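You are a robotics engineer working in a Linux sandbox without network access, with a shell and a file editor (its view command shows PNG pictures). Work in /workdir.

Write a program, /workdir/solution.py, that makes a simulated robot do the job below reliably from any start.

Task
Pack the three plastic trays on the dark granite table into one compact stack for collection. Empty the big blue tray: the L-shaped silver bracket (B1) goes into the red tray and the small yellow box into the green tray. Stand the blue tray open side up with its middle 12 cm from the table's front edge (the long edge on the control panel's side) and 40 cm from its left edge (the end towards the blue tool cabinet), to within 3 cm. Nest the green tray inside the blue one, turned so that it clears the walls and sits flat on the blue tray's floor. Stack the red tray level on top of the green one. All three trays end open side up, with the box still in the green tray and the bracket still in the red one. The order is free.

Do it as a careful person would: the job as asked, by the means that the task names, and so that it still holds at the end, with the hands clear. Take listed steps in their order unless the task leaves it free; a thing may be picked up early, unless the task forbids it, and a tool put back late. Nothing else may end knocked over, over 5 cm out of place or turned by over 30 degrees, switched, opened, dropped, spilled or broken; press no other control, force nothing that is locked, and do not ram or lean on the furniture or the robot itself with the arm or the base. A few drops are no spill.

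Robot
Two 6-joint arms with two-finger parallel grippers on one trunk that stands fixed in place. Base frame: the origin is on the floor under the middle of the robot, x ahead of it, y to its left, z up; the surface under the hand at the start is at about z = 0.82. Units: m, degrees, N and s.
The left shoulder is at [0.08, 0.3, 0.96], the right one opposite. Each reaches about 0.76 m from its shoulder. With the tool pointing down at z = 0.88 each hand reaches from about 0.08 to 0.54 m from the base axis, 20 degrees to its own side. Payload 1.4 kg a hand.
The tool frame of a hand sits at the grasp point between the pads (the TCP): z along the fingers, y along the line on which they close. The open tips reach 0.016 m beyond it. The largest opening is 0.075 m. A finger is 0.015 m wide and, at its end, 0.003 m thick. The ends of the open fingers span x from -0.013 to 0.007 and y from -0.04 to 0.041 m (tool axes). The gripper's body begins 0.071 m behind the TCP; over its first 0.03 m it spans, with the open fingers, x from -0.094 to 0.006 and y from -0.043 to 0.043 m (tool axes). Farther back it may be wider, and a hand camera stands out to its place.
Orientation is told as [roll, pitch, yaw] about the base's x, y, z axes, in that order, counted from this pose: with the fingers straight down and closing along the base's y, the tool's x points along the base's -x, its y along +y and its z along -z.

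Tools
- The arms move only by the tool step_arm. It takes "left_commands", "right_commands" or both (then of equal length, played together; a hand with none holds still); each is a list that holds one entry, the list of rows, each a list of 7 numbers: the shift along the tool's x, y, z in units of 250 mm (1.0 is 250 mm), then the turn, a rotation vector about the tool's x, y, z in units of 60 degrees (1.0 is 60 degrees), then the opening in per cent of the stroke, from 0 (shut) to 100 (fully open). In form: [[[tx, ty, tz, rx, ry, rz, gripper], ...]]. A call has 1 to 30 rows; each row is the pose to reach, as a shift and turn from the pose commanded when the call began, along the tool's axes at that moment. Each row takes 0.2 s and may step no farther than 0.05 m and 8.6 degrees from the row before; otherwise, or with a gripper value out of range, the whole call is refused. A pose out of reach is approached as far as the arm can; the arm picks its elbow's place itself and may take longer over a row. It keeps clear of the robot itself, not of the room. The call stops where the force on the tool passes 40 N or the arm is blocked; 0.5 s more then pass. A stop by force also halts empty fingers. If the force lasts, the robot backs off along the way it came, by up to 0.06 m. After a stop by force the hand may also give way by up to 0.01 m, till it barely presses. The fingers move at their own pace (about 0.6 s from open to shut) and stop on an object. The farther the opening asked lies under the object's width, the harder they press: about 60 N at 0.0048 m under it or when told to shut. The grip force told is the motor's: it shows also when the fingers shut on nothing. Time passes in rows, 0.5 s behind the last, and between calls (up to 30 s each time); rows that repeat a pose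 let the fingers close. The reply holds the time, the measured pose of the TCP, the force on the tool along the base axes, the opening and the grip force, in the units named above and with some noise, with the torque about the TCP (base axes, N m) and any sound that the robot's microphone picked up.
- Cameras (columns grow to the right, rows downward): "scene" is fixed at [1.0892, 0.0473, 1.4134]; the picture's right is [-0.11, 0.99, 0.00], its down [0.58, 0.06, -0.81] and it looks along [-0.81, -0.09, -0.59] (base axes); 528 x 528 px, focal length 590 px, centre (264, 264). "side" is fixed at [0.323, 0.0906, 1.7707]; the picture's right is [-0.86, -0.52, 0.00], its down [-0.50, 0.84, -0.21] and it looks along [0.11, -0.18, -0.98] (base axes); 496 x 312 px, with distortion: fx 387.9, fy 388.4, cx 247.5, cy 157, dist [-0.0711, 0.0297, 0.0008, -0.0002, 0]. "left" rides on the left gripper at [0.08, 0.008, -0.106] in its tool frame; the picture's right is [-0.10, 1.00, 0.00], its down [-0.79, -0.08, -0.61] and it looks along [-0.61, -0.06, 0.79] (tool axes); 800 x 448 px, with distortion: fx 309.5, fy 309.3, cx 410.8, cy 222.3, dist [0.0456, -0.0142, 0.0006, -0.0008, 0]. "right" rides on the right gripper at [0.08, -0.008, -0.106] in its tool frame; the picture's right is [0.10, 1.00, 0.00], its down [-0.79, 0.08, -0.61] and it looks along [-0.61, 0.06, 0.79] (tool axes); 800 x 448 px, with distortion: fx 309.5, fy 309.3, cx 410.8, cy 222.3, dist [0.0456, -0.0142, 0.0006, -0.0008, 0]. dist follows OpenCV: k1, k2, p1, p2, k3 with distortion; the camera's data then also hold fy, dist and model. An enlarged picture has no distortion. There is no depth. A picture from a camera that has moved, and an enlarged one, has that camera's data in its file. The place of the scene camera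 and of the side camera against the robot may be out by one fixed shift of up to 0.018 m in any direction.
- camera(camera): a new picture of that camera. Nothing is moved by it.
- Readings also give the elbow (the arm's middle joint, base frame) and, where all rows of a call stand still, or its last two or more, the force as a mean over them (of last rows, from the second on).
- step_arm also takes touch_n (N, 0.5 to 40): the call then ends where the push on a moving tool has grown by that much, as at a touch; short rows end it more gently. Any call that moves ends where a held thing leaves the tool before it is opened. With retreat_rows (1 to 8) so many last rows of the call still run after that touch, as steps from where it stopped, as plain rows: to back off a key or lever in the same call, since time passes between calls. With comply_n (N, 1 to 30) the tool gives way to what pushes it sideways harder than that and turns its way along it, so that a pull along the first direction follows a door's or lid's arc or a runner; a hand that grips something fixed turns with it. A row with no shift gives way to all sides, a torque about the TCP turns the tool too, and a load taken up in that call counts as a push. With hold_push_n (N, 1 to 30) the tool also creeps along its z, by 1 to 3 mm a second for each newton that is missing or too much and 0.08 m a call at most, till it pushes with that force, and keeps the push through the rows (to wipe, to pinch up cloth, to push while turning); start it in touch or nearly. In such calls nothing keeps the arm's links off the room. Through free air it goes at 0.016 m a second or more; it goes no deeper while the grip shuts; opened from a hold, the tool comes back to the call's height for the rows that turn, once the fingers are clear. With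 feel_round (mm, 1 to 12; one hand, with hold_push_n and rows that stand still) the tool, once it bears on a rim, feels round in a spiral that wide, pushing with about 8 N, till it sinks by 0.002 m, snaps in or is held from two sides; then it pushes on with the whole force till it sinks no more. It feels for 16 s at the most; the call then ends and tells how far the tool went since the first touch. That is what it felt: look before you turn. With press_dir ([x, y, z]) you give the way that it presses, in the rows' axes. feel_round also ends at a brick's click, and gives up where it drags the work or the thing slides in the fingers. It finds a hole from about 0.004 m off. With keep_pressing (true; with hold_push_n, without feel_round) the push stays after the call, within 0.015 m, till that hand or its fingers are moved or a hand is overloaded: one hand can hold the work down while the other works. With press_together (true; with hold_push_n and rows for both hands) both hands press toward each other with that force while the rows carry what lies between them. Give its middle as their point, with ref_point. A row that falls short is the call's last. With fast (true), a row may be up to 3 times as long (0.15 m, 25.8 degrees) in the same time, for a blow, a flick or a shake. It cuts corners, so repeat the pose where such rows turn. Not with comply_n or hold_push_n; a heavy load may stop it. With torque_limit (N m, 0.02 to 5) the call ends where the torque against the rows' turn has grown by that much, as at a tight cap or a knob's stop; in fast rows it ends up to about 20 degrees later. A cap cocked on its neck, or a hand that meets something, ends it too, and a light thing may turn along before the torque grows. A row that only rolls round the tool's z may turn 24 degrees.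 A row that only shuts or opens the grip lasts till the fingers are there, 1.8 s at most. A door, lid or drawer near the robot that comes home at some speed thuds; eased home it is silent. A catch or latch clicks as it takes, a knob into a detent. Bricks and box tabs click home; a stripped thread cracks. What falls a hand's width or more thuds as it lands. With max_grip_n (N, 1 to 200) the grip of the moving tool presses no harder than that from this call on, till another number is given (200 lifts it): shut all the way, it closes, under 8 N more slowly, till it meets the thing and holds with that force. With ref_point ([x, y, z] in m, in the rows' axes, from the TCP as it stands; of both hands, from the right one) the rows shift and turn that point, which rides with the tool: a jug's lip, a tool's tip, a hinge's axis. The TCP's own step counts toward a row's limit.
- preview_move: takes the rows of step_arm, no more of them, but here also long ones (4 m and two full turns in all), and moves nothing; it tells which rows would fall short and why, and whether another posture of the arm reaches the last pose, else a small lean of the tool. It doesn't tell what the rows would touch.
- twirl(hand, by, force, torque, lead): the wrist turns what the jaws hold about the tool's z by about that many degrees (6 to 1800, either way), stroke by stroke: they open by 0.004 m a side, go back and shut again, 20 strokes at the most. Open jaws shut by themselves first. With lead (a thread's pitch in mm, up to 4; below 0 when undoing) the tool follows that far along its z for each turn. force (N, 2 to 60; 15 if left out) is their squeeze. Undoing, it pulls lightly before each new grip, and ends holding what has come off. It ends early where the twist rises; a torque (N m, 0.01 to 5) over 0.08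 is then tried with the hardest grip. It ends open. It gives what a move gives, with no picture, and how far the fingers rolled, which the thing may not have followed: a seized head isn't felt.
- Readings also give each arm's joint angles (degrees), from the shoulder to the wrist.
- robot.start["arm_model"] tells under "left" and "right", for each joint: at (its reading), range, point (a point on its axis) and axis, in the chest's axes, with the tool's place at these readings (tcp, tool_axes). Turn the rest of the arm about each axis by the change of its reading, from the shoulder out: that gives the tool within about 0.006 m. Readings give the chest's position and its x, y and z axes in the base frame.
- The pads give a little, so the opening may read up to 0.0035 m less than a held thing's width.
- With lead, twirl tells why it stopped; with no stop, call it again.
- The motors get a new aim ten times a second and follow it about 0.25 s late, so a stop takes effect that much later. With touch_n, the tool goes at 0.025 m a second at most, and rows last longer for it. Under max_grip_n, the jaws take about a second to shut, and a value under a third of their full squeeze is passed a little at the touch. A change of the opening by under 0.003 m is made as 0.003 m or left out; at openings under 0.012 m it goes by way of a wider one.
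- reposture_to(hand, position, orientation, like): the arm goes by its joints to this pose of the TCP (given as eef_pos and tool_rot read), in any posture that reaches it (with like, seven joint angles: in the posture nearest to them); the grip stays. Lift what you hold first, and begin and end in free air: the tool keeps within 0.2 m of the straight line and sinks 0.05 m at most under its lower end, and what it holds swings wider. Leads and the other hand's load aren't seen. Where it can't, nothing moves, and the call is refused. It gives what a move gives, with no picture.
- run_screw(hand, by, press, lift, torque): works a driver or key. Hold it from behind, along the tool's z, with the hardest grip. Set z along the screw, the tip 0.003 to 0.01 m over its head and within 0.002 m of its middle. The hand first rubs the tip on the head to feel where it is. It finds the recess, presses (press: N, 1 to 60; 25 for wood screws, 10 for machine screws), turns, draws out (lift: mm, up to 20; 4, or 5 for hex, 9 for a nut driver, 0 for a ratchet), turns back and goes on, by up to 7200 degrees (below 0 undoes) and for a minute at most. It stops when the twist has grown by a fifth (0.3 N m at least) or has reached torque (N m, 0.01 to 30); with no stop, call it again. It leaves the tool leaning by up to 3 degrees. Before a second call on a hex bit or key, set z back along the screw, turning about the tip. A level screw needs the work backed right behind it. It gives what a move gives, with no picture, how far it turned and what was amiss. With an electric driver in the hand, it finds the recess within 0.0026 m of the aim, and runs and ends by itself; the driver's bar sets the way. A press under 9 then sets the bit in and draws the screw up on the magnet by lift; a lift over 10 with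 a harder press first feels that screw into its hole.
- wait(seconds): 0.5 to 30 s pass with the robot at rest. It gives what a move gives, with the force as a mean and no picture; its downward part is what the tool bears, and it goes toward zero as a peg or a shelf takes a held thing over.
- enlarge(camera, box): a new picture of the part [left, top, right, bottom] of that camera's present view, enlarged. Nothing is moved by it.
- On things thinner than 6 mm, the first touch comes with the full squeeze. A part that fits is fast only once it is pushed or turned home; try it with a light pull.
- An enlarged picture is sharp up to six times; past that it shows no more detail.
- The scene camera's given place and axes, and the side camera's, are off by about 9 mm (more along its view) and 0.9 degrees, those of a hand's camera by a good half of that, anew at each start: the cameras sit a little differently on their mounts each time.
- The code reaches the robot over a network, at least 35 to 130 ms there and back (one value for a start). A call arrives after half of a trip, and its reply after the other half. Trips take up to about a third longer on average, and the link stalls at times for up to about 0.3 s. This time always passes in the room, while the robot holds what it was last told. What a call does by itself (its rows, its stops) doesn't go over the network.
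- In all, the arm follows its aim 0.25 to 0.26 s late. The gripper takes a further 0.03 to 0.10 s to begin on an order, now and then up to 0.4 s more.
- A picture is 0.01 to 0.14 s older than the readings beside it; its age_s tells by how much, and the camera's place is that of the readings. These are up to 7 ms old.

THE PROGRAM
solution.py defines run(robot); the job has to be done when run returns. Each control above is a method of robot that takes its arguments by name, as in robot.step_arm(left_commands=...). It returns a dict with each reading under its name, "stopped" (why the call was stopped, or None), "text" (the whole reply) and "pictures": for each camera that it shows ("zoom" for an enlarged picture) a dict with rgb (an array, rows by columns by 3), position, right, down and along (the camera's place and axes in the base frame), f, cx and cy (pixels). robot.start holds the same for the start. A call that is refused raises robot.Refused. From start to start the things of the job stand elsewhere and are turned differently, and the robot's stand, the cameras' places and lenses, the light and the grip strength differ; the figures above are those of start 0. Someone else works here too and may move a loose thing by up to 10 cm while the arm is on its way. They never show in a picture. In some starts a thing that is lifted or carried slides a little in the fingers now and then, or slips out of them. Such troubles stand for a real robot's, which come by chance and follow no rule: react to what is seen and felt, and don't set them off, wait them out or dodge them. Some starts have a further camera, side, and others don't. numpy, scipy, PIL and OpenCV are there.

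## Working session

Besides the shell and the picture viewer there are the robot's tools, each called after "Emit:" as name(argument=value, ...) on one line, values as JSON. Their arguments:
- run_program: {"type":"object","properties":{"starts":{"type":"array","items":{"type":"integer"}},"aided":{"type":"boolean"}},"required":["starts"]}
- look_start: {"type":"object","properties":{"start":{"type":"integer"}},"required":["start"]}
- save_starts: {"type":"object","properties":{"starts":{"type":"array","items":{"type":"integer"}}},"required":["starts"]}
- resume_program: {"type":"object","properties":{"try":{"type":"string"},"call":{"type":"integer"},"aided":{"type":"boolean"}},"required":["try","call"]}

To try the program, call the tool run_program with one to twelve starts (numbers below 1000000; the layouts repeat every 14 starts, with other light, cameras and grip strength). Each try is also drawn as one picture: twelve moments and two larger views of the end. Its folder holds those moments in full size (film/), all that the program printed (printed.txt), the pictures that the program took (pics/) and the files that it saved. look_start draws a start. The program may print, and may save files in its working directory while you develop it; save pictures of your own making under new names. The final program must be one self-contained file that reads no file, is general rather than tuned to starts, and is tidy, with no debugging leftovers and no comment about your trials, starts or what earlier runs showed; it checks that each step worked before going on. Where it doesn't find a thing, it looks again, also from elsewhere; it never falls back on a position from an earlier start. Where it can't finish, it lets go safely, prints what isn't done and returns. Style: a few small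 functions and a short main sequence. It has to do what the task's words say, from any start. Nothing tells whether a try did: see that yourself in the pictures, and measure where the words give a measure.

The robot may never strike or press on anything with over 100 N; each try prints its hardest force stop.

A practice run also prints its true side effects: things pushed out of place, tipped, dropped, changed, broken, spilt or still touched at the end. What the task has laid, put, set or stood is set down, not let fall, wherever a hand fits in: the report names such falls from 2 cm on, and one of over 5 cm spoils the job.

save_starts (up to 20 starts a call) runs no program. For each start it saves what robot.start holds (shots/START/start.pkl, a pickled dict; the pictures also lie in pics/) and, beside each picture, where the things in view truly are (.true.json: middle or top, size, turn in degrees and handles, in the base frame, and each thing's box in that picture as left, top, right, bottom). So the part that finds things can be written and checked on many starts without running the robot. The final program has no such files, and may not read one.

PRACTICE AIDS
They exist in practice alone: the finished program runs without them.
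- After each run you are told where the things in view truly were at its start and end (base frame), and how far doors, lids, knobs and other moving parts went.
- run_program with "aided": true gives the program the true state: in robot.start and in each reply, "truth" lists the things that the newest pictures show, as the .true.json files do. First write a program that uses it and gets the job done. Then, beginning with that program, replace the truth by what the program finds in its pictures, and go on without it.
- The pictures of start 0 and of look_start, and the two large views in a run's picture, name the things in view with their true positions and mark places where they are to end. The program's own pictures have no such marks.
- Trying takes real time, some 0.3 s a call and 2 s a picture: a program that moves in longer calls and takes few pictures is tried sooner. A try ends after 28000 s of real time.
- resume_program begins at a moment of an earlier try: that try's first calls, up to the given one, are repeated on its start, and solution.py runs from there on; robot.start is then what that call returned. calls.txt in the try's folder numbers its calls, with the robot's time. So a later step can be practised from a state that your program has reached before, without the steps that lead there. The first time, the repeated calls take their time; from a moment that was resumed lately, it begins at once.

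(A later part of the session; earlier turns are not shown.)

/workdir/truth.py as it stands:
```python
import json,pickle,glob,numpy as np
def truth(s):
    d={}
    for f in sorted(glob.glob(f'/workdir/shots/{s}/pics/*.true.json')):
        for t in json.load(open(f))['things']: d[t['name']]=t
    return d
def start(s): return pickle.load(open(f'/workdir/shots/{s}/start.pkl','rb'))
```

View /workdir/m_scene.png

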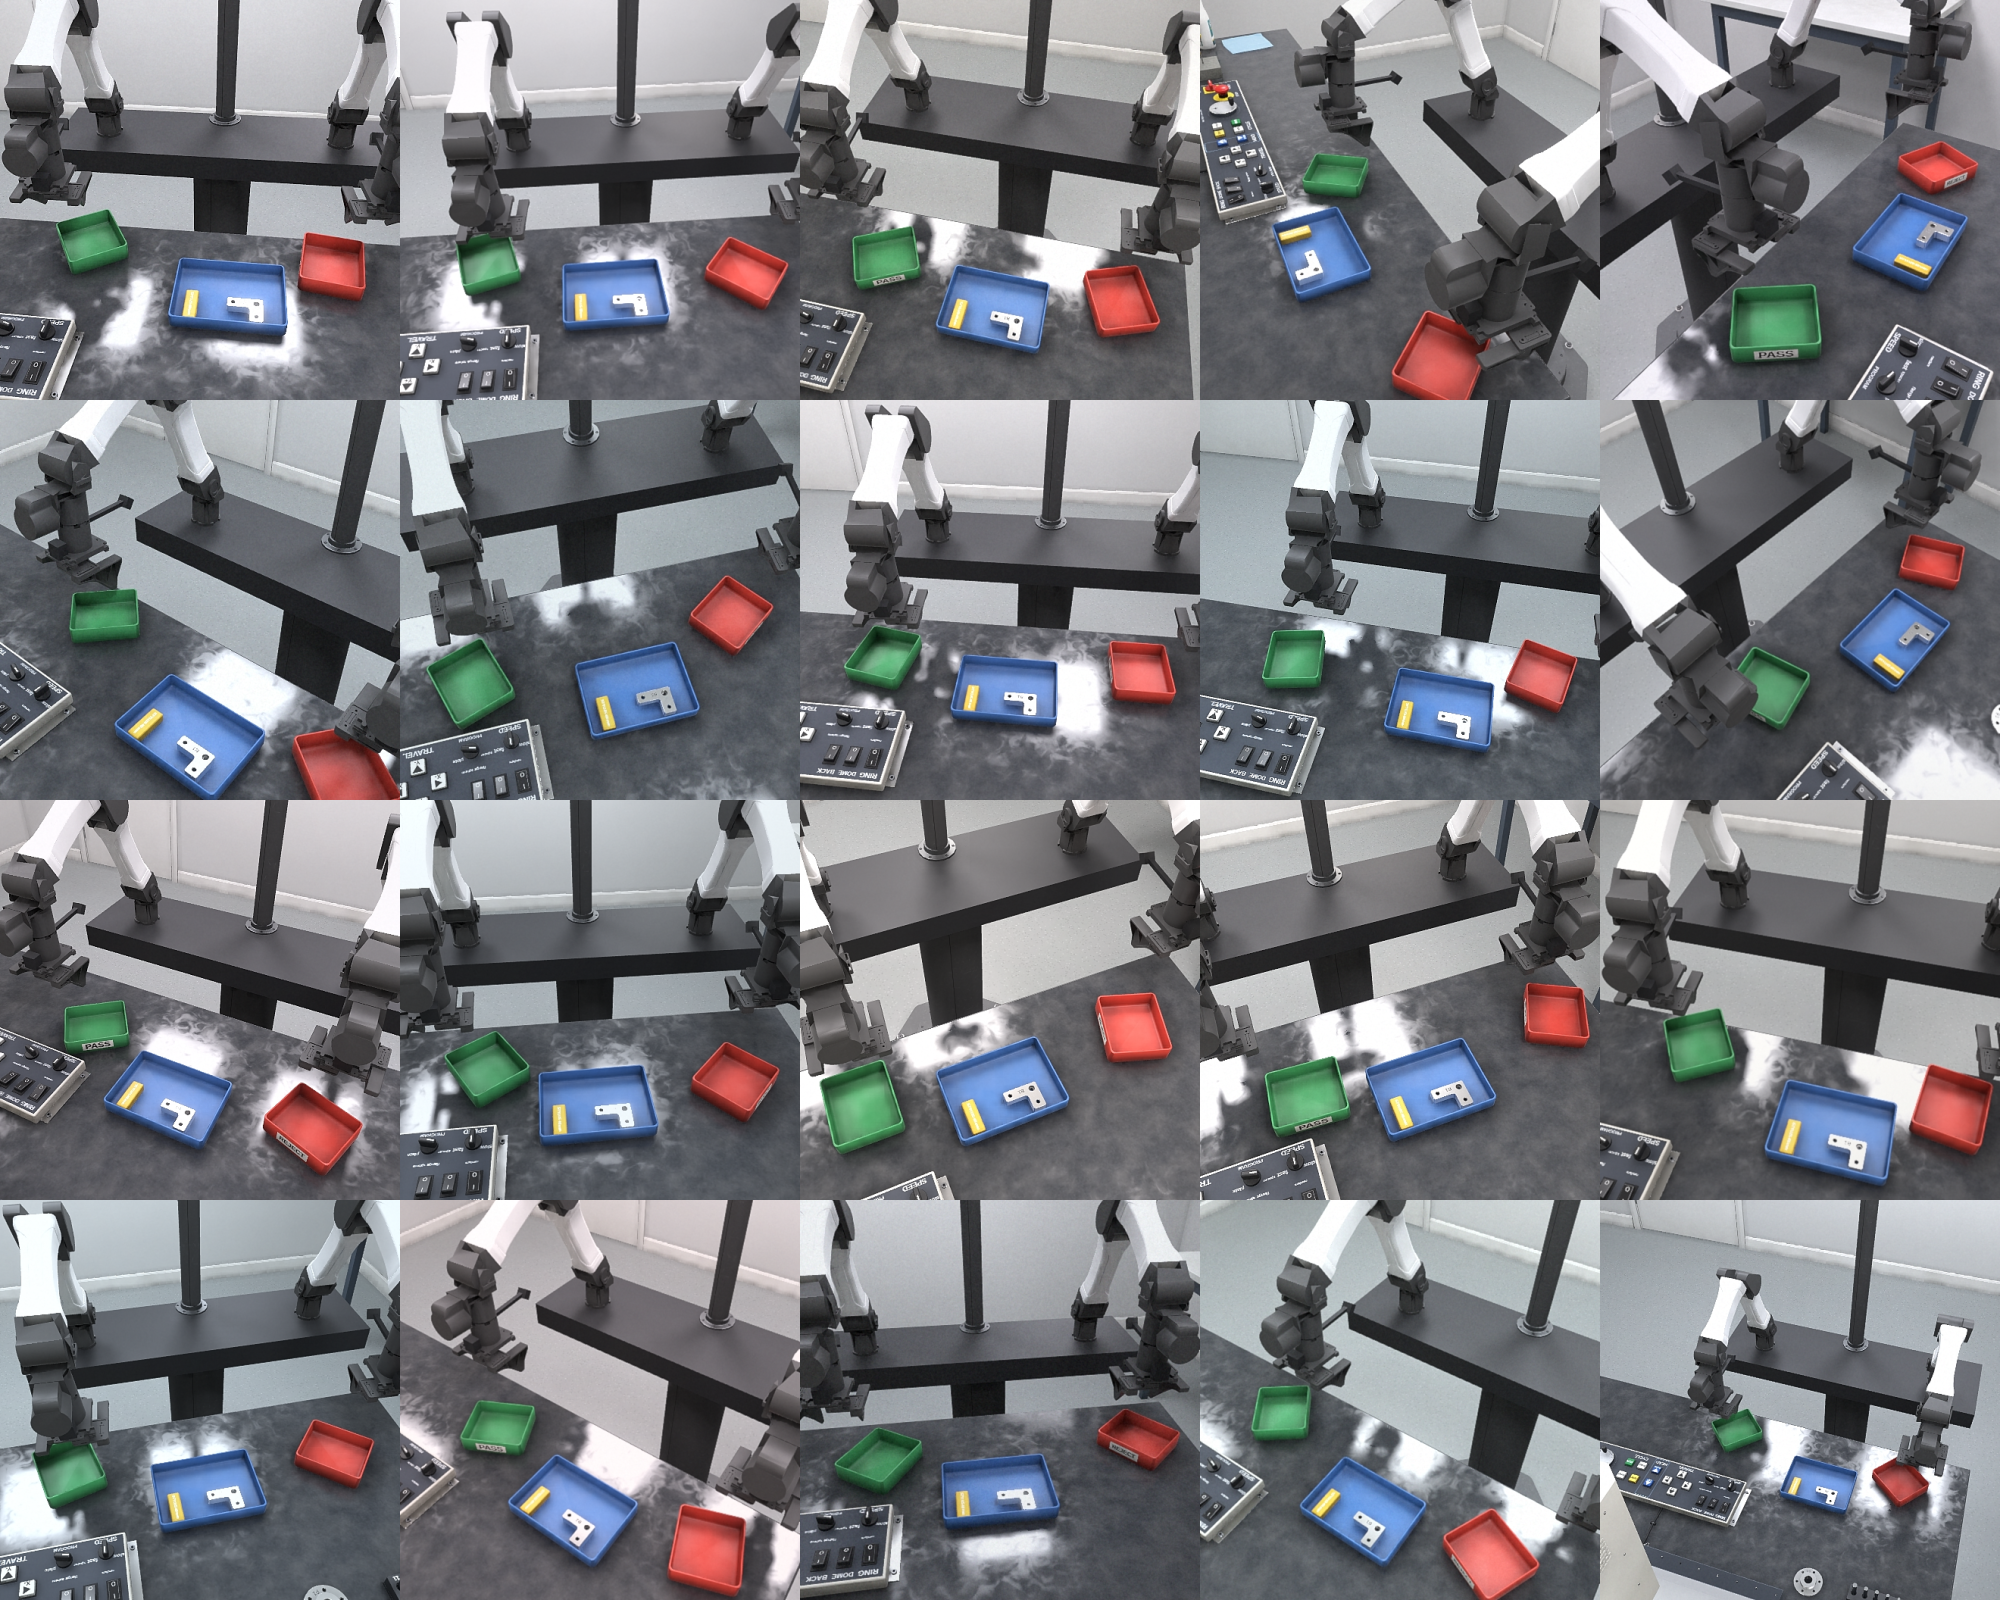

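```bash
cd /workdir; python3 -c "
from truth import *
import cv2
rows=[]
for s in [1,5,10,13]:
    p=start(s)['pictures']
    rows.append(np.hstack([cv2.resize(p[c]['rgb'],(600,336),interpolation=cv2.INTER_AREA) for c in ['right','left','side']]))
cv2.imwrite('m_hand.png',np.vstack(rows)[:,:,::-1])
for s in range(20):
    p=start(s)['pictures']; print(s,p['left']['f'],p['left']['cx'],p['left']['cy'],p['left']['dist'],p['right']['f'],p['left']['position'],p['side']['position'],p['side']['rgb'].shape)
"
```

```text
0 309.5 410.8 222.3 [ 0.0456 -0.0142  0.0006 -0.0008  0.    ] 309.5 [0.3179 0.3083 0.9908] [0.323  0.0906 1.7707] (312, 496, 3)
1 309.5 410.8 222.3 [ 0.0456 -0.0142  0.0006 -0.0008  0.    ] 309.5 [0.3182 0.3071 0.9911] [0.2875 0.012  1.7955] (312, 496, 3)
2 309.5 410.8 222.3 [ 0.0456 -0.0142  0.0006 -0.0008  0.    ] 309.5 [0.3181 0.3089 0.9909] [ 0.311  -0.1093  1.7433] (312, 496, 3)
3 309.5 410.8 222.3 [ 0.0456 -0.0142  0.0006 -0.0008  0.    ] 309.5 [0.3174 0.3105 0.9909] [0.542  0.0791 1.7843] (312, 496, 3)
4 309.5 410.8 222.3 [ 0.0456 -0.0142  0.0006 -0.0008  0.    ] 309.5 [0.3183 0.3075 0.9899] [0.6921 0.0249 1.7778] (312, 496, 3)
5 309.5 410.8 222.3 [ 0.0456 -0.0142  0.0006 -0.0008  0.    ] 309.5 [0.3176 0.3089 0.9904] [0.2991 0.0209 1.7881] (312, 496, 3)
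6 309.5 410.8 222.3 [ 0.0456 -0.0142  0.0006 -0.0008  0.    ] 309.5 [0.3185 0.3081 0.9908] [ 0.5381 -0.3974  2.1041] (312, 496, 3)
7 309.5 410.8 222.3 [ 0.0456 -0.0142  0.0006 -0.0008  0.    ] 309.5 [0.3202 0.3097 0.9884] [ 1.0873 -0.6827  1.7153] (312, 496, 3)
8 309.5 410.8 222.3 [ 0.0456 -0.0142  0.0006 -0.0008  0.    ] 309.5 [0.3179 0.3075 0.99  ] [0.4763 0.1098 1.795 ] (312, 496, 3)
9 309.5 410.8 222.3 [ 0.0456 -0.0142  0.0006 -0.0008  0.    ] 309.5 [0.3174 0.3093 0.9911] [0.4129 0.2085 1.7395] (312, 496, 3)
10 309.5 410.8 222.3 [ 0.0456 -0.0142  0.0006 -0.0008  0.    ] 309.5 [0.3169 0.3064 0.9906] [ 0.2689 -0.1685  1.7271] (312, 496, 3)
11 309.5 410.8 222.3 [ 0.0456 -0.0142  0.0006 -0.0008  0.    ] 309.5 [0.3182 0.3091 0.9907] [ 0.311  -0.0478  1.7524] (312, 496, 3)
12 309.5 410.8 222.3 [ 0.0456 -0.0142  0.0006 -0.0008  0.    ] 309.5 [0.3182 0.3068 0.9914] [0.3829 0.1328 1.7912] (312, 496, 3)
13 309.5 410.8 222.3 [ 0.0456 -0.0142  0.0006 -0.0008  0.    ] 309.5 [0.3181 0.3097 0.9907] [ 0.2723 -0.1093  1.7379] (312, 496, 3)
14 309.5 410.8 222.3 [ 0.0456 -0.0142  0.0006 -0.0008  0.    ] 309.5 [0.3168 0.3086 0.991 ] [0.131  0.0415 1.7235] (312, 496, 3)
15 309.5 410.8 222.3 [ 0.0456 -0.0142  0.0006 -0.0008  0.    ] 309.5 [0.319  0.3075 0.9913] [ 0.4377 -0.4848  2.0746] (312, 496, 3)
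16 309.5 410.8 222.3 [ 0.0456 -0.0142  0.0006 -0.0008  0.    ] 309.5 [0.3163 0.3091 0.9905] [ 0.3321 -0.235   1.7166] (312, 496, 3)
17 309.5 410.8 222.3 [ 0.0456 -0.0142  0.0006 -0.0008  0.    ] 309.5 [0.318  0.3107 0.9907] [0.5679 0.1534 1.7723] (312, 496, 3)
18 309.5 410.8 222.3 [ 0.0456 -0.0142  0.0006 -0.0008  0.    ] 309.5 [0.3173 0.3103 0.9899] [ 0.4968 -0.2795  2.1453] (312, 496, 3)
19 309.5 410.8 222.3 [ 0.0456 -0.0142  0.0006 -0.0008  0.    ] 309.5 [0.3173 0.3097 0.991 ] [0.2817 0.0306 1.7854] (312, 496, 3)
```

View /workdir/m_hand.png

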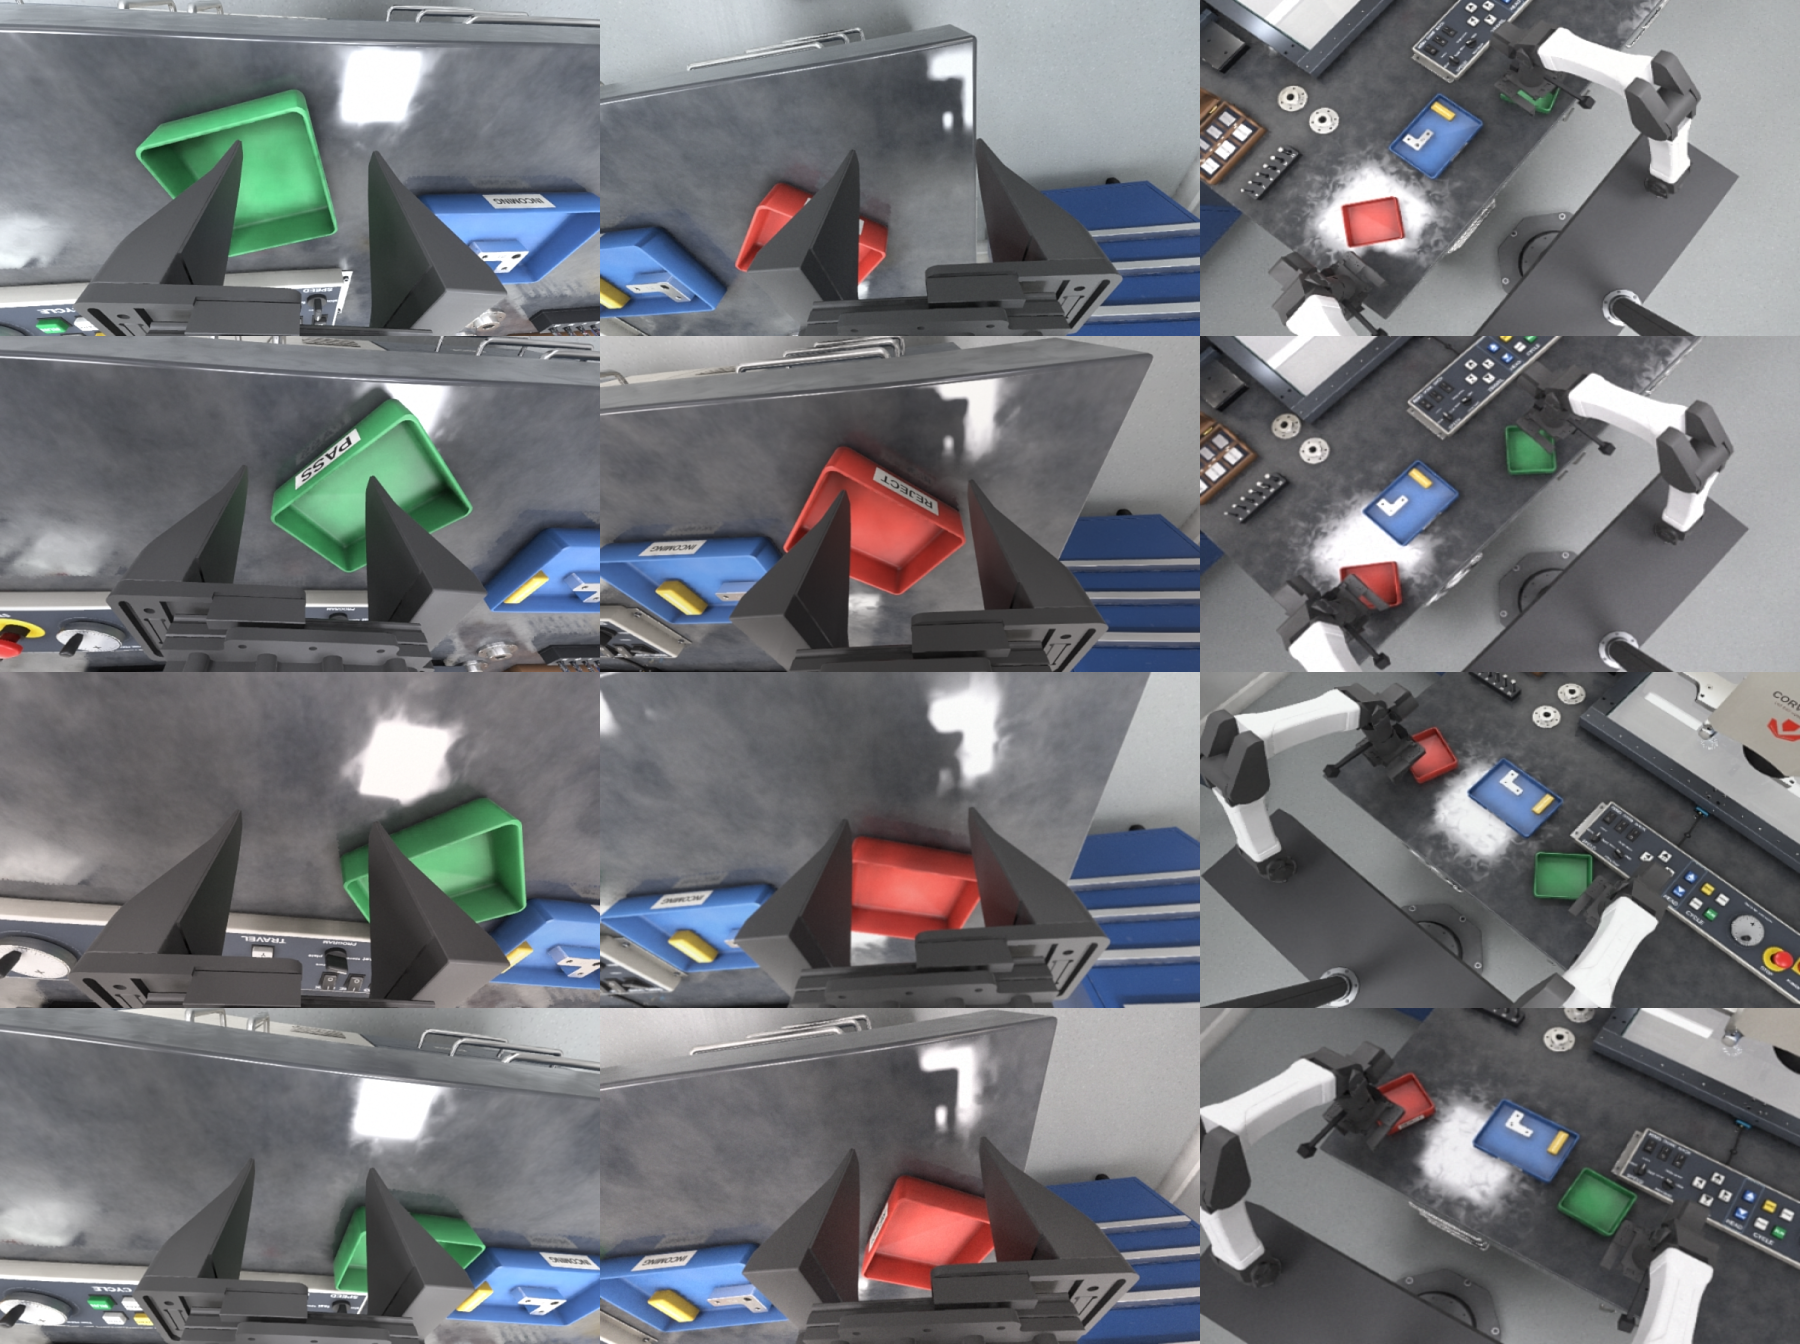

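```bash
cd /workdir; cat > kin.py <<'E'
import numpy as np
from scipy.spatial.transform import Rotation as Rot
from truth import *
DOWN=np.diag([-1.,1,-1])
def rv(v): return Rot.from_rotvec(v).as_matrix()
class Kin:
    def __init__(s,st,side):
        m=st['arm_model'][side]; k=[0,1,3,4,5,6]
        s.at=np.radians(m['at'])[k]; s.ax=np.array(m['axis'])[k]; s.pt=np.array(m['point'])[k]+st['chest position']
        s.rng=np.radians(m['range'])[k]; s.p=np.array(m['tcp'])+st['chest position']; s.R=np.array(m['tool_axes']).T
    def fk(s,q):
        R=np.eye(3);t=np.zeros(3);A=[];P=[]
        for a,p,d in zip(s.ax,s.pt,q-s.at):
            A.append(R@a);P.append(R@p+t)
            r=rv(a*d); t=t+R@(p-r@p); R=R@r
        p=R@s.p+t; A=np.array(A);P=np.array(P)
        return p,R@s.R,np.vstack([np.cross(A,p-P).T,A.T])
    def ik(s,p,R,q=None):
        q=s.at.copy() if q is None else q.copy()
        for i in range(60):
            p0,R0,J=s.fk(q)
            e=np.r_[p-p0,0.2*Rot.from_matrix(R@R0.T).as_rotvec()]
            if np.linalg.norm(e)<2e-4: break
            J[3:]*=0.2
            d=J.T@np.linalg.solve(J@J.T+1e-4*np.eye(6),e)
            q=np.clip(q+d*min(1,0.4/np.abs(d).max()),s.rng[:,0],s.rng[:,1])
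        return q,np.linalg.norm(e)
def ori(yaw,pitch): return rv([0,0,np.radians(yaw)])@rv([0,-np.radians(pitch),0])@DOWN
if __name__=='__main__':
    K=Kin(start(0),'left')
    for z in (0.84,0.92):
      print('z',z)
      for pitch in (-10,0,10,20,30,40):
        out=[]
        for yaw in (0,20,45,70,90,110):
            best=0;q=None
            for r in np.arange(0.35,0.8,0.005):
                q,e=K.ik(np.array([0.06+r,0.3,z]),ori(yaw,pitch),q)
                if e<1e-3: best=r;qb=q
                elif best: break
            out.append('%.3f'%best)
        print(pitch,out,np.degrees(qb).round())
E
python3 kin.py
```

```text
z 0.84
-10 ['0.430', '0.435', '0.455', '0.485', '0.515', '0.545'] [ -7.  72.  25.  81.  80. 103.]
0 ['0.475', '0.480', '0.485', '0.505', '0.520', '0.535'] [ -5.  74.  19.  87.  90. 105.]
10 ['0.520', '0.520', '0.520', '0.520', '0.520', '0.515'] [ -2.  67.  32.  84.  99. 109.]
20 ['0.560', '0.560', '0.550', '0.535', '0.515', '0.495'] [  2.  65.  37.  86. 109. 113.]
30 ['0.605', '0.600', '0.580', '0.545', '0.515', '0.000'] [  5.  72.  23.  88. 120.  96.]
40 ['0.650', '0.640', '0.610', '0.560', '0.505', '0.000'] [  8.  69.  30.  87. 130. 101.]
z 0.92
-10 ['0.375', '0.385', '0.405', '0.445', '0.480', '0.515'] [ -8.  59.  33.  86.  80. 102.]
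0 ['0.440', '0.440', '0.450', '0.465', '0.480', '0.495'] [ -5.  54.  39.  87.  90. 105.]
10 ['0.490', '0.490', '0.490', '0.485', '0.480', '0.470'] [ -2.  49.  47.  87.  99. 109.]
20 ['0.535', '0.535', '0.525', '0.505', '0.475', '0.440'] [  2.  44.  56.  87. 109. 113.]
30 ['0.580', '0.575', '0.555', '0.520', '0.470', '0.000'] [  5.  51.  44.  88. 120.  96.]
40 ['0.625', '0.620', '0.585', '0.535', '0.455', '0.000'] [  9.  49.  51.  87. 129. 102.]
```

```bash
cd /workdir; cat > solution.py <<'E'
import numpy as np, pickle, time
from scipy.spatial.transform import Rotation as Rot
DOWN=np.diag([-1.,1,-1])
def rv(v): return Rot.from_rotvec(v).as_matrix()
def ori(yaw,pitch): return rv([0,0,np.radians(yaw)])@rv([0,-np.radians(pitch),0])@DOWN
LOG=[]
def pose(r,s): return np.array(r[s+'_eef_pos']),Rot.from_euler('xyz',r[s+'_tool_rot'],degrees=True).as_matrix()@DOWN
def run(robot):
    st={'r':robot.start}
    def rec(tag,r,t0):
        st['r']=r; LOG.append((tag,dict(r)))
        print(tag,'%.1fs'%(time.time()-t0),r['time'],r['stopped'],list(r.get('pictures',{})))
    def move(s,p,R,g=100,**k):
        p0,R0=pose(st['r'],s)
        d=R0.T@(np.array(p)-p0); w=Rot.from_matrix(R0.T@R).as_rotvec()
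        n=max(1,int(np.ceil(max(np.linalg.norm(d)/0.025,np.linalg.norm(w)/0.1))))
        rows=[list(d*i/n/0.25)+list(w*i/n/np.radians(60))+[g] for i in range(1,n+1)]
        t0=time.time(); r=robot.step_arm(**{s+'_commands':[rows]},**k); rec('move '+s,r,t0)
        p1,R1=pose(r,s); print('   err mm',((p1-p)*1000).round(1),'deg',np.degrees(Rot.from_matrix(R1@R.T).as_rotvec()).round(1),r[s+'_ft_force'],r[s+'_finger_gap'])
        return r
    def cam(c):
        t0=time.time(); r=robot.camera(camera=c); LOG.append(('cam '+c,dict(r))); print('cam',c,'%.1fs'%(time.time()-t0),list(r))
    T={t['name']:t for t in robot.start['truth']} if isinstance(robot.start['truth'],list) else None
    print(type(robot.start['truth']))
    LOG.append(('start',dict(robot.start)))
    r=move('left',[0.40,0.3,0.98],ori(0,0)); print(r['text']); print(list(r))
    move('left',[0.40,0.3,0.98],ori(0,0)); cam('left')
    move('right',[0.40,-0.3,0.98],ori(0,0)); cam('right')
    cam('scene')
    for box in ([220,320,400,460],[385,300,490,405]):
        t0=time.time(); r=robot.enlarge(camera='scene',box=box); LOG.append(('zoom',dict(r))); print('zoom',time.time()-t0,{k:(v if k!='rgb' else v.shape) for k,v in r['pictures']['zoom'].items()})
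    for p,y,pi,g in [([0.50,0.25,0.95],0,15,100),([0.50,0.25,0.95],0,15,50),([0.50,0.25,0.95],0,15,0),([0.55,0.14,0.92],0,25,50),([0.55,0.14,0.92],0,25,50),([0.553,0.14,0.92],0,25,50),([0.553,0.143,0.92],0,25,50),([0.553,0.143,0.923],0,25,50),([0.56,0.09,0.90],0,30,50),([0.42,0.2,1.0],-40,0,100),([0.40,0.3,1.0],60,0,100),([0.30,0.3,1.05],0,0,100)]:
        move('left',p,ori(y,pi),g); cam('left')
    pickle.dump(LOG,open('log.pkl','wb'))
E
```

```text
(no output)
```

Emit:
run_program(starts=[0], aided=true)

```text
start 0: the program ran to its end; ended at 25 s after 32 calls; force stops 0; side effects: none; picture: runs/002_start0/film.png
truly, at the start (base frame, m): angle bracket middle [0.606, 0.075, 0.831], turned -90.0 degrees; reject tray middle [0.486, 0.229, 0.837], turned -9.0 degrees; stylus box middle [0.603, -0.015, 0.832], turned 0.0 degrees; pass tray middle [0.466, -0.227, 0.837], turned -148.0 degrees; incoming tray middle [0.573, 0.047, 0.834], turned -90.0 degrees; granite table middle [1.0, -0.43, 0.755], turned -90.0 degrees; program dial middle [0.69, -0.294, 0.852], turned to 0.0 degrees (shut 0.0, open 150.0); speed dial middle [0.69, -0.228, 0.852], turned to 75.0 degrees (shut 0.0, open 150.0); minus y key middle [0.696, -0.378, 0.847], slid to -0.0 (shut 0.0, open 0.003); minus x key middle [0.726, -0.348, 0.847], slid to -0.0 (shut 0.0, open 0.003); plus x key middle [0.726, -0.408, 0.847], slid to -0.0 (shut 0.0, open 0.003); back light switch middle [0.756, -0.29, 0.846], turned to -11.0 degrees (shut -11.0, open 11.0); dome light switch middle [0.756, -0.255, 0.846], turned to -11.0 degrees (shut -11.0, open 11.0); plus y key middle [0.756, -0.378, 0.847], slid to -0.0 (shut 0.0, open 0.003); ring light switch middle [0.756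, -0.22, 0.846], turned to 11.0 degrees (shut -11.0, open 11.0); run key middle [0.704, -0.54, 0.847], slid to -0.0 (shut 0.0, open 0.003)
truly, at the end (base frame, m): angle bracket middle [0.606, 0.075, 0.831], turned -90.0 degrees; reject tray middle [0.486, 0.229, 0.837], turned -9.0 degrees; stylus box middle [0.603, -0.015, 0.832], turned 0.0 degrees; pass tray middle [0.466, -0.227, 0.837], turned -148.0 degrees; incoming tray middle [0.573, 0.047, 0.834], turned -90.0 degrees; granite table middle [1.0, -0.43, 0.755], turned -90.0 degrees; program dial middle [0.69, -0.294, 0.852], turned to 0.0 degrees (shut 0.0, open 150.0); speed dial middle [0.69, -0.228, 0.852], turned to 75.0 degrees (shut 0.0, open 150.0); minus y key middle [0.696, -0.378, 0.847], slid to -0.0 (shut 0.0, open 0.003); minus x key middle [0.726, -0.348, 0.847], slid to -0.0 (shut 0.0, open 0.003); plus x key middle [0.726, -0.408, 0.847], slid to -0.0 (shut 0.0, open 0.003); back light switch middle [0.756, -0.29, 0.846], turned to -11.0 degrees (shut -11.0, open 11.0); dome light switch middle [0.756, -0.255, 0.846], turned to -11.0 degrees (shut -11.0, open 11.0); plus y key middle [0.756, -0.378, 0.847], slid to -0.0 (shut 0.0, open 0.003); ring light switch middle [0.756, -0.22, 0.846], turned to 11.0 degrees (shut -11.0, open 11.0)
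truly, parts that move: program dial turns from 0 (shut) to 150 (open) degrees: 0 at the start, 0 to 0 on the way, 0 at the end; speed dial turns from 0 (shut) to 150 (open) degrees: 75 at the start, 75 to 75 on the way, 75 at the end; minus y key slides from 0 (shut) to 3 (open) mm: -0 at the start, -0 to -0 on the way, -0 at the end; minus x key slides from 0 (shut) to 3 (open) mm: -0 at the start, -0 to -0 on the way, -0 at the end; plus x key slides from 0 (shut) to 3 (open) mm: -0 at the start, -0 to -0 on the way, -0 at the end; back light switch turns from -11 (shut) to 11 (open) degrees: -11 at the start, -11 to -11 on the way, -11 at the end; dome light switch turns from -11 (shut) to 11 (open) degrees: -11 at the start, -11 to -11 on the way, -11 at the end; plus y key slides from 0 (shut) to 3 (open) mm: -0 at the start, -0 to -0 on the way, -0 at the end
'position': array([1.0892, 0.0473, 1.4134]), 'right': array([-0.1052,  0.9945,  0.    ]), 'down': array([ 0.5836,  0.0617, -0.8097]), 'along': array([-0.8052, -0.0852, -0.5868]), 'f': 1729.2, 'cx': 129.1, 'cy': -105.6, 'age_s': 0.046, 'rgb': (528, 528, 3)}
zoom 0.7048373222351074 {'position': array([1.0892, 0.0473, 1.4134]), 'right': array([-0.1052,  0.9945,  0.    ]), 'down': array([ 0.5836,  0.0617, -0.8097]), 'along': array([-0.8052, -0.0852, -0.5868]), 'f': 2964.3, 'cx': -608.5, 'cy': -181.0, 'age_s': 0.052, 'rgb': (528, 528, 3)}
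move left 1.8s 6.0 None []
   err mm [-0.8  1.9  9.6] deg [ 0.1 -0.6 -0.2] [-10.3, 1.8, -3.2] 0.0749
cam left 1.8s ['stopped', 'text', 'taken', 'truth', 'pictures']
move left 1.3s 7.5 None []
   err mm [ 2.8 -0.5  2.9] deg [-0.1 -0.9  0.2] [-2.0, 0.2, 0.3] 0.038
cam left 1.1s ['stopped', 'text', 'taken', 'truth', 'pictures']
move left 0.8s 8.4 None []
   err mm [ 0.9 -0.6 -0.4] deg [ 0.1 -0.2  0.1] [2.2, 0.7, 1.8] 0.0
cam left 1.1s ['stopped', 'text', 'taken', 'truth', 'pictures']
move left 1.6s 10.1 None []
   err mm [-2.4  0.3 -3.2] deg [-0.3  0.8 -0.1] [-11.2, 4.7, -2.5] 0.038
cam left 1.8s ['stopped', 'text', 'taken', 'truth', 'pictures']
move left 0.8s 11.1 None []
   err mm [-1.1  0.8 -1.6] deg [0.  0.4 0. ] [-5.7, 3.3, -1.7] 0.038
cam left 1.1s ['stopped', 'text', 'taken', 'truth', 'pictures']
move left 1.0s 12.2 None []
   err mm [ 1.8 -0.3  2.3] deg [ 0.2 -0.6  0.2] [4.6, -0.1, 1.0] 0.038
cam left 1.2s ['stopped', 'text', 'taken', 'truth', 'pictures']
move left 0.9s 13.1 None []
   err mm [ 0.1 -0.6 -4.5] deg [0.2 0.1 0.1] [-5.1, 0.7, -1.3] 0.038
cam left 1.3s ['stopped', 'text', 'taken', 'truth', 'pictures']
move left 0.9s 14.1 None []
   err mm [-1.1  0.  -3.2] deg [0.3 0.4 0.1] [-3.6, 1.0, -2.3] 0.038
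cam left 1.2s ['stopped', 'text', 'taken', 'truth', 'pictures']
move left 1.3s 15.4 None []
   err mm [ 0.3  1.  11. ] deg [-0.6 -0.3 -0.5] [-7.3, 4.6, -0.6] 0.038
cam left 1.7s ['stopped', 'text', 'taken', 'truth', 'pictures']
move left 2.4s 18.0 None []
   err mm [  3.2  -6.  -12.7] deg [ 0.5 -0.4  0.9] [-5.4, 1.2, -3.3] 0.0749
cam left 1.2s ['stopped', 'text', 'taken', 'truth', 'pictures']
move left 3.9s 22.3 None []
   err mm [ 0.3  0.5 -0.1] deg [-0.3  0.3 -0.3] [6.3, 0.2, 2.8] 0.0749
cam left 1.6s ['stopped', 'text', 'taken', 'truth', 'pictures']
move left 2.1s 24.7 None []
   err mm [ 32.    1.7 -17.2] deg [-0.3 -0.7 19.7] [-0.7, 0.6, -1.1] 0.0749
cam left 1.1s ['stopped', 'text', 'taken', 'truth', 'pictures']
```

```bash
cd /workdir; ls runs/002_start0 runs/002_start0/pics | head -50; head -50 runs/002_start0/printed.txt | cut -c1-400; python3 -c "
import pickle,cv2,numpy as np
L=pickle.load(open('runs/002_start0/log.pkl','rb'))
ims=[r['pictures']['left']['rgb'] for t,r in L if t=='cam left']
ims=[cv2.resize(i,(500,280),interpolation=cv2.INTER_AREA) for i in ims]
del ims[5:8]
z=[r['pictures']['zoom']['rgb'] for t,r in L if t=='zoom']
ims+= [cv2.resize(i,(500,280)) for i in z]
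cv2.imwrite('m.png',np.vstack([np.hstack(ims[i*3:i*3+3]) for i in range(4)])[:,:,::-1])
print([r['taken'] for t,r in L if t=='cam left'][0])
"
```

```text
runs/002_start0:
calls.txt
film
film.png
log.pkl
pics
printed.txt
solution.py

runs/002_start0/pics:
000_left.json
000_left.png
000_right.json
000_right.png
000_scene.json
000_scene.png
000_side.json
000_side.png
003_left.json
003_left.png
005_right.json
005_right.png
006_scene.json
006_scene.png
007_zoom.json
007_zoom.png
008_zoom.json
008_zoom.png
010_left.json
010_left.png
012_left.json
012_left.png
014_left.json
014_left.png
017_left.json
017_left.png
019_left.json
019_left.png
021_left.json
021_left.png
023_left.json
023_left.png
025_left.json
025_left.png
028_left.json
028_left.png
030_left.json
030_left.png
033_left.json
033_left.png
<class 'list'>
move left 1.5s 1.4 None []
   err mm [-1.5  0.4 -4.4] deg [-0.3  0.7  0. ] [-4.1, 1.5, -2.5] 0.0749
time: 1.4
left_eef_pos: [0.3985, 0.3004, 0.9756]
left_tool_rot: [-0.3, 0.7, 0.0]
left_ft_force: [-4.1, 1.5, -2.5]
left_wrist_torque: [0.0, -0.06, -0.02]
left_finger_gap: 0.0749
left_gripper_force: 0.0
left_joint angles: [-0.2, 25.6, 0.0, 74.2, 80.9, 89.7, -0.2]
left_elbow: [0.1939, 0.3001, 1.1978]
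right_eef_pos: [0.3976, -0.2998, 0.8846]
right_tool_rot: [-0.4, 0.0, 0.6]
right_ft_force: [0.0, 0.8, -0.1]
right_wrist_torque: [-0.04, 0.0, -0.02]
right_finger_gap: 0.0749
right_gripper_force: 0.1
right_joint angles: [0.3, 26.8, 0.0, 93.3, 59.9, 90.4, -0.3]
right_elbow: [0.199, -0.299, 1.196]
left joints allow a turn about the tool's z of: [120.0, -120.0]
chest position: [-0.0001, 0.0, 0.9598]
chest axes: [[1.0, 0.0, 0.0], [0.0, 1.0, 0.0], [0.0, 0.0, 1.0]]
['stopped', 'text', 'time', 'left_eef_pos', 'left_tool_rot', 'left_ft_force', 'left_wrist_torque', 'left_finger_gap', 'left_gripper_force', 'left_joint angles', 'left_elbow', 'right_eef_pos', 'right_tool_rot', 'right_ft_force', 'right_wrist_torque', 'right_finger_gap', 'right_gripper_force', 'right_joint angles', 'right_elbow', "left joints allow a turn about the tool's z of", 'chest position', 'c
move left 0.8s 2.3 None []
   err mm [ 0.   0.  -1.1] deg [ 0.   0.2 -0.1] [-1.2, 1.0, -1.3] 0.0749
cam left 1.6s ['stopped', 'text', 'taken', 'truth', 'pictures']
move right 1.4s 3.8 None []
   err mm [-1.7  0.5 -5.1] deg [-0.   0.9  0.2] [3.4, 0.9, -0.7] 0.0749
cam right 1.2s ['stopped', 'text', 'taken', 'truth', 'pictures']
cam scene 0.9s ['stopped', 'text', 'taken', 'truth', 'pictures']
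zoom 0.7030246257781982 {'position': array([1.0892, 0.0473, 1.4134]), 'right': array([-0.1052,  0.9945,  0.    ]), 'down': array([ 0.5836,  0.0617, -0.8097]), 'along': array([-0.8052, -0.0852, -0.5868]), 'f': 1729.2, 'cx': 129.1, 'cy': -105.6, 'age_s': 0.046, 'rgb': (528, 528, 3)}
zoom 0.7048373222351074 {'position': array([1.0892, 0.0473, 1.4134]), 'right': array([-0.1052,  0.9945,  0.    ]), 'down': array([ 0.5836,  0.0617, -0.8097]), 'along': array([-0.8052, -0.0852, -0.5868]), 'f': 2964.3, 'cx': -608.5, 'cy': -181.0, 'age_s': 0.052, 'rgb': (528, 528, 3)}
move left 1.8s 6.0 None []
   err mm [-0.8  1.9  9.6] deg [ 0.1 -0.6 -0.2] [-10.3, 1.8, -3.2] 0.0749
cam left 1.8s ['stopped', 'text', 'taken', 'truth', 'pictures']
move left 1.3s 7.5 None []
   err mm [ 2.8 -0.5  2.9] deg [-0.1 -0.9  0.2] [-2.0, 0.2, 0.3] 0.038
cam left 1.1s ['stopped', 'text', 'taken', 'truth', 'pictures']
move left 0.8s 8.4 None []
   err mm [ 0.9 -0.6 -0.4] deg [ 0.1 -0.2  0.1] [2.2, 0.7, 1.8] 0.0
cam left 1.1s ['stopped', 'text', 'taken', 'truth', 'pictures']
move left 1.6s 10.1 None []
   err mm [-2.4  0.3 -3.2] deg [-0.3  0.8 -0.1] [-11.2, 4.7, -2.5] 0.038
cam left 1.8s ['stopped', 'text', 'taken', 'truth', 'pictures']
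move left 0.8s 11.1 None []
   err mm [-1.1  0.8 -1.6] deg [0.  0.4 0. ] [-5.7, 3.3, -1.7] 0.038
cam left 1.1s ['stopped', 'text', 'taken', 'truth', 'pictures']
move left 1.0s 12.2 None []
   err mm [ 1.8 -0.3  2.3] deg [ 0.2 -0.6  0.2] [4.6, -0.1, 1.0] 0.038
```

View /workdir/m.png

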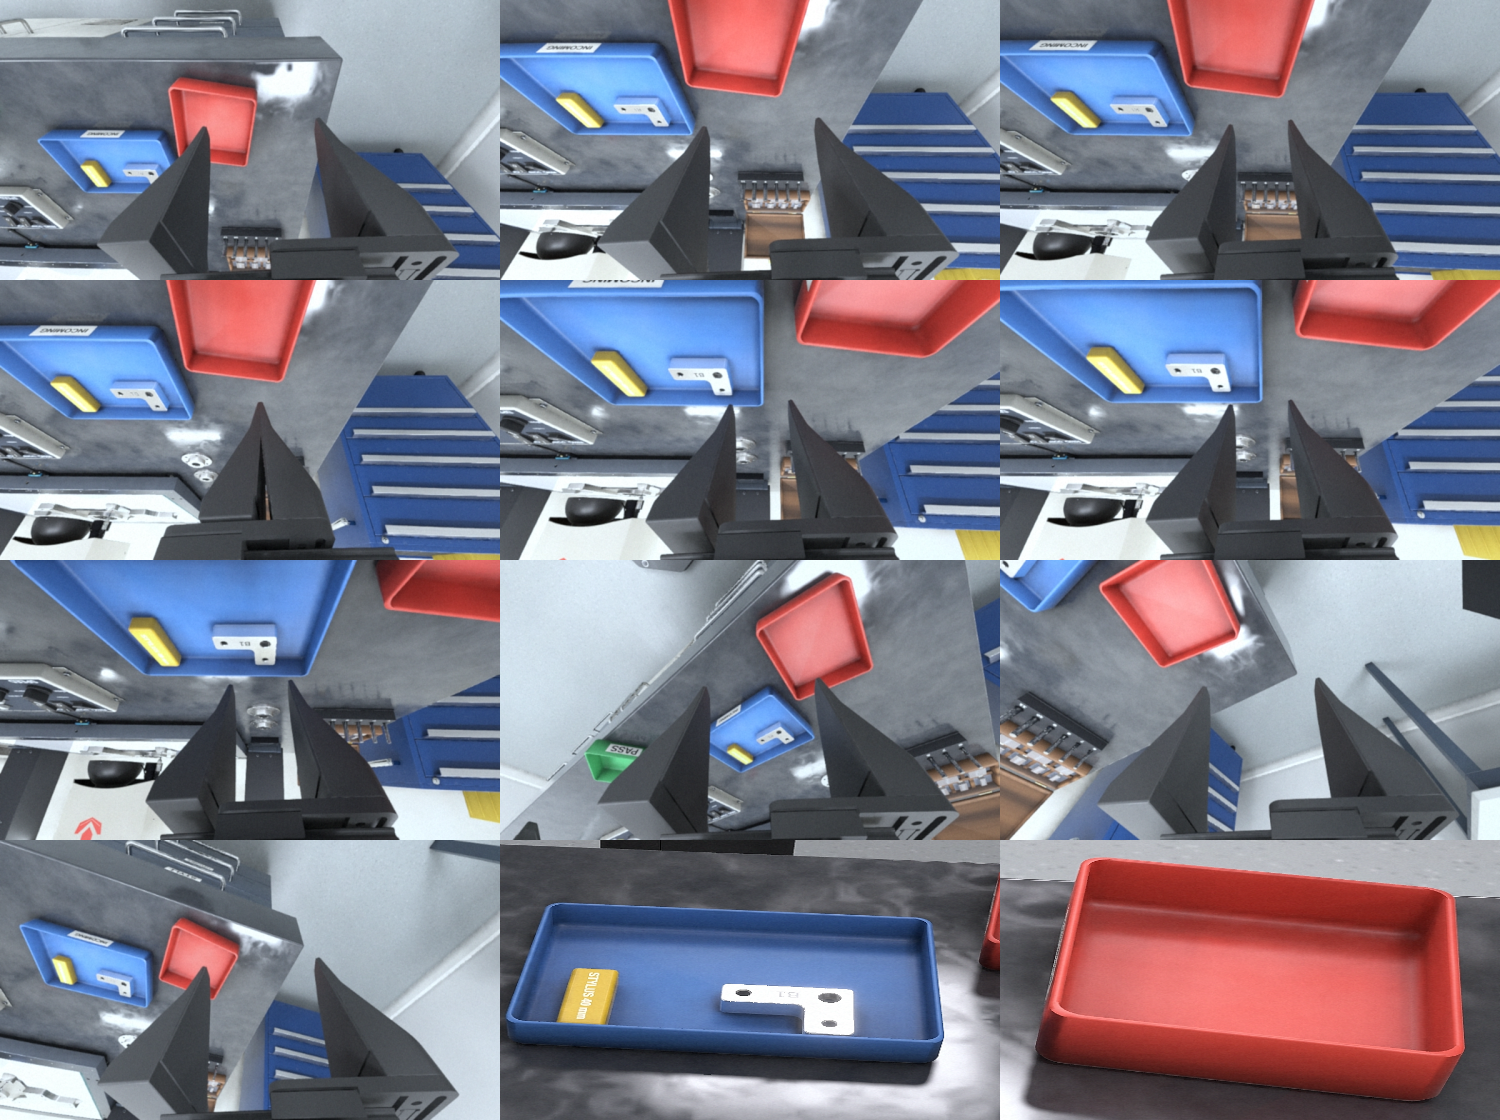

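```bash
cd /workdir; cat > solution.py <<'E'
import numpy as np, pickle, time
from scipy.spatial.transform import Rotation as Rot
DOWN=np.diag([-1.,1,-1])
def rv(v): return Rot.from_rotvec(v).as_matrix()
def ori(yaw,pitch): return rv([0,0,np.radians(yaw)])@rv([0,-np.radians(pitch),0])@DOWN
LOG=[]
def pose(r,s): return np.array(r[s+'_eef_pos']),Rot.from_euler('xyz',r[s+'_tool_rot'],degrees=True).as_matrix()@DOWN
def run(robot):
    st={'r':robot.start}
    cmd={s:pose(robot.start,s) for s in ('left','right')}
    def move(s,p,R,g=100,hold=0,**k):
        p=np.array(p,float)
        p0,R0=cmd[s]; cmd[s]=(p,R)
        d=R0.T@(p-p0); w=Rot.from_matrix(R0.T@R).as_rotvec()
        n=max(1,int(np.ceil(max(np.linalg.norm(d)/0.025,np.linalg.norm(w)/0.1))))
        rows=[list(d*i/n/0.25)+list(w*i/n/np.radians(60))+[g] for i in range(1,n+1)]
        rows+=[rows[-1]]*hold
        r=robot.step_arm(**{s+'_commands':[rows]},**k); st['r']=r; LOG.append(('move '+s,dict(r)))
        p1,R1=pose(r,s); print(s,p,'hold',hold,'t',r['time'],r['stopped'],'err mm',((p1-p)*1000).round(1),'deg',np.degrees(Rot.from_matrix(R1@R.T).as_rotvec()).round(1),r[s+'_ft_force'],r[s+'_finger_gap'])
        extra=[l for l in r['text'].split('\n') if not l.startswith(('time','left','right','chest'))]
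        if extra: print('    ',extra)
        return r
    def cam(c):
        r=robot.camera(camera=c); LOG.append(('cam '+c,dict(r),dict(st['r'])))
    LOG.append(('start',dict(robot.start)))
    T={t['name']:np.array(t['centre']) for t in robot.start['truth']}
    for s,sg in (('left',1),('right',-1)):
        move(s,[0.36,0.3*sg,0.97],ori(0,0)); cam(s)
        move(s,[0.33,0.3*sg,0.99],ori(-20*sg,-0)); cam(s)
        move(s,[0.36,0.3*sg,0.99],ori(-60*sg,0)); cam(s)
        move(s,[0.36,0.3*sg,0.99],ori(30*sg,0)); cam(s)
        c=T['reject tray' if sg>0 else 'pass tray']
        for yaw in (-80,-30,30,80):
            move(s,[c[0]-0.03,c[1],0.93],ori(yaw,10)); cam(s)
        move(s,[c[0]-0.02,c[1],0.90],ori(0,10)); cam(s)
        for g in (70,40,15,0):
            move(s,[c[0]-0.02,c[1],0.90],ori(0,10),g); cam(s)
        b=T['incoming tray']
        move(s,[b[0]-0.1,b[1]+0.1*sg,0.96],ori(-20*sg,15),50); cam(s)
        move(s,[b[0]-0.05,b[1]+0.08*sg,0.92],ori(0,25),50); cam(s)
        move(s,[b[0]-0.05,b[1]+0.08*sg,0.89],ori(0,25),50); cam(s)
        if sg>0:
          q=np.array([0.5,0.1,0.92])
          move(s,q,ori(0,20),50)
          move(s,q,ori(0,20),50,3)
          move(s,q,ori(0,20),50,8)
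          for d in ([0,0,-.003],[0,0,-.003],[0,0,-.003],[0,0,-.02],[.003,0,0],[.003,0,0],[-.003,0,0],[-.003,0,0],[0,.003,0],[0,.003,0],[0,-.003,0],[0,-.003,0],[0,0,.003],[0,0,.003],[0,0,.02],[0,0,-.02]):
            q=q+d; move(s,q,ori(0,20),50)
          move(s,q,ori(0,20),50,5)
        move(s,[0.38,0.3*sg,0.96],ori(0,0))
    cam('scene')
    pickle.dump(LOG,open('log.pkl','wb'))
E
```

```text
(no output)
```

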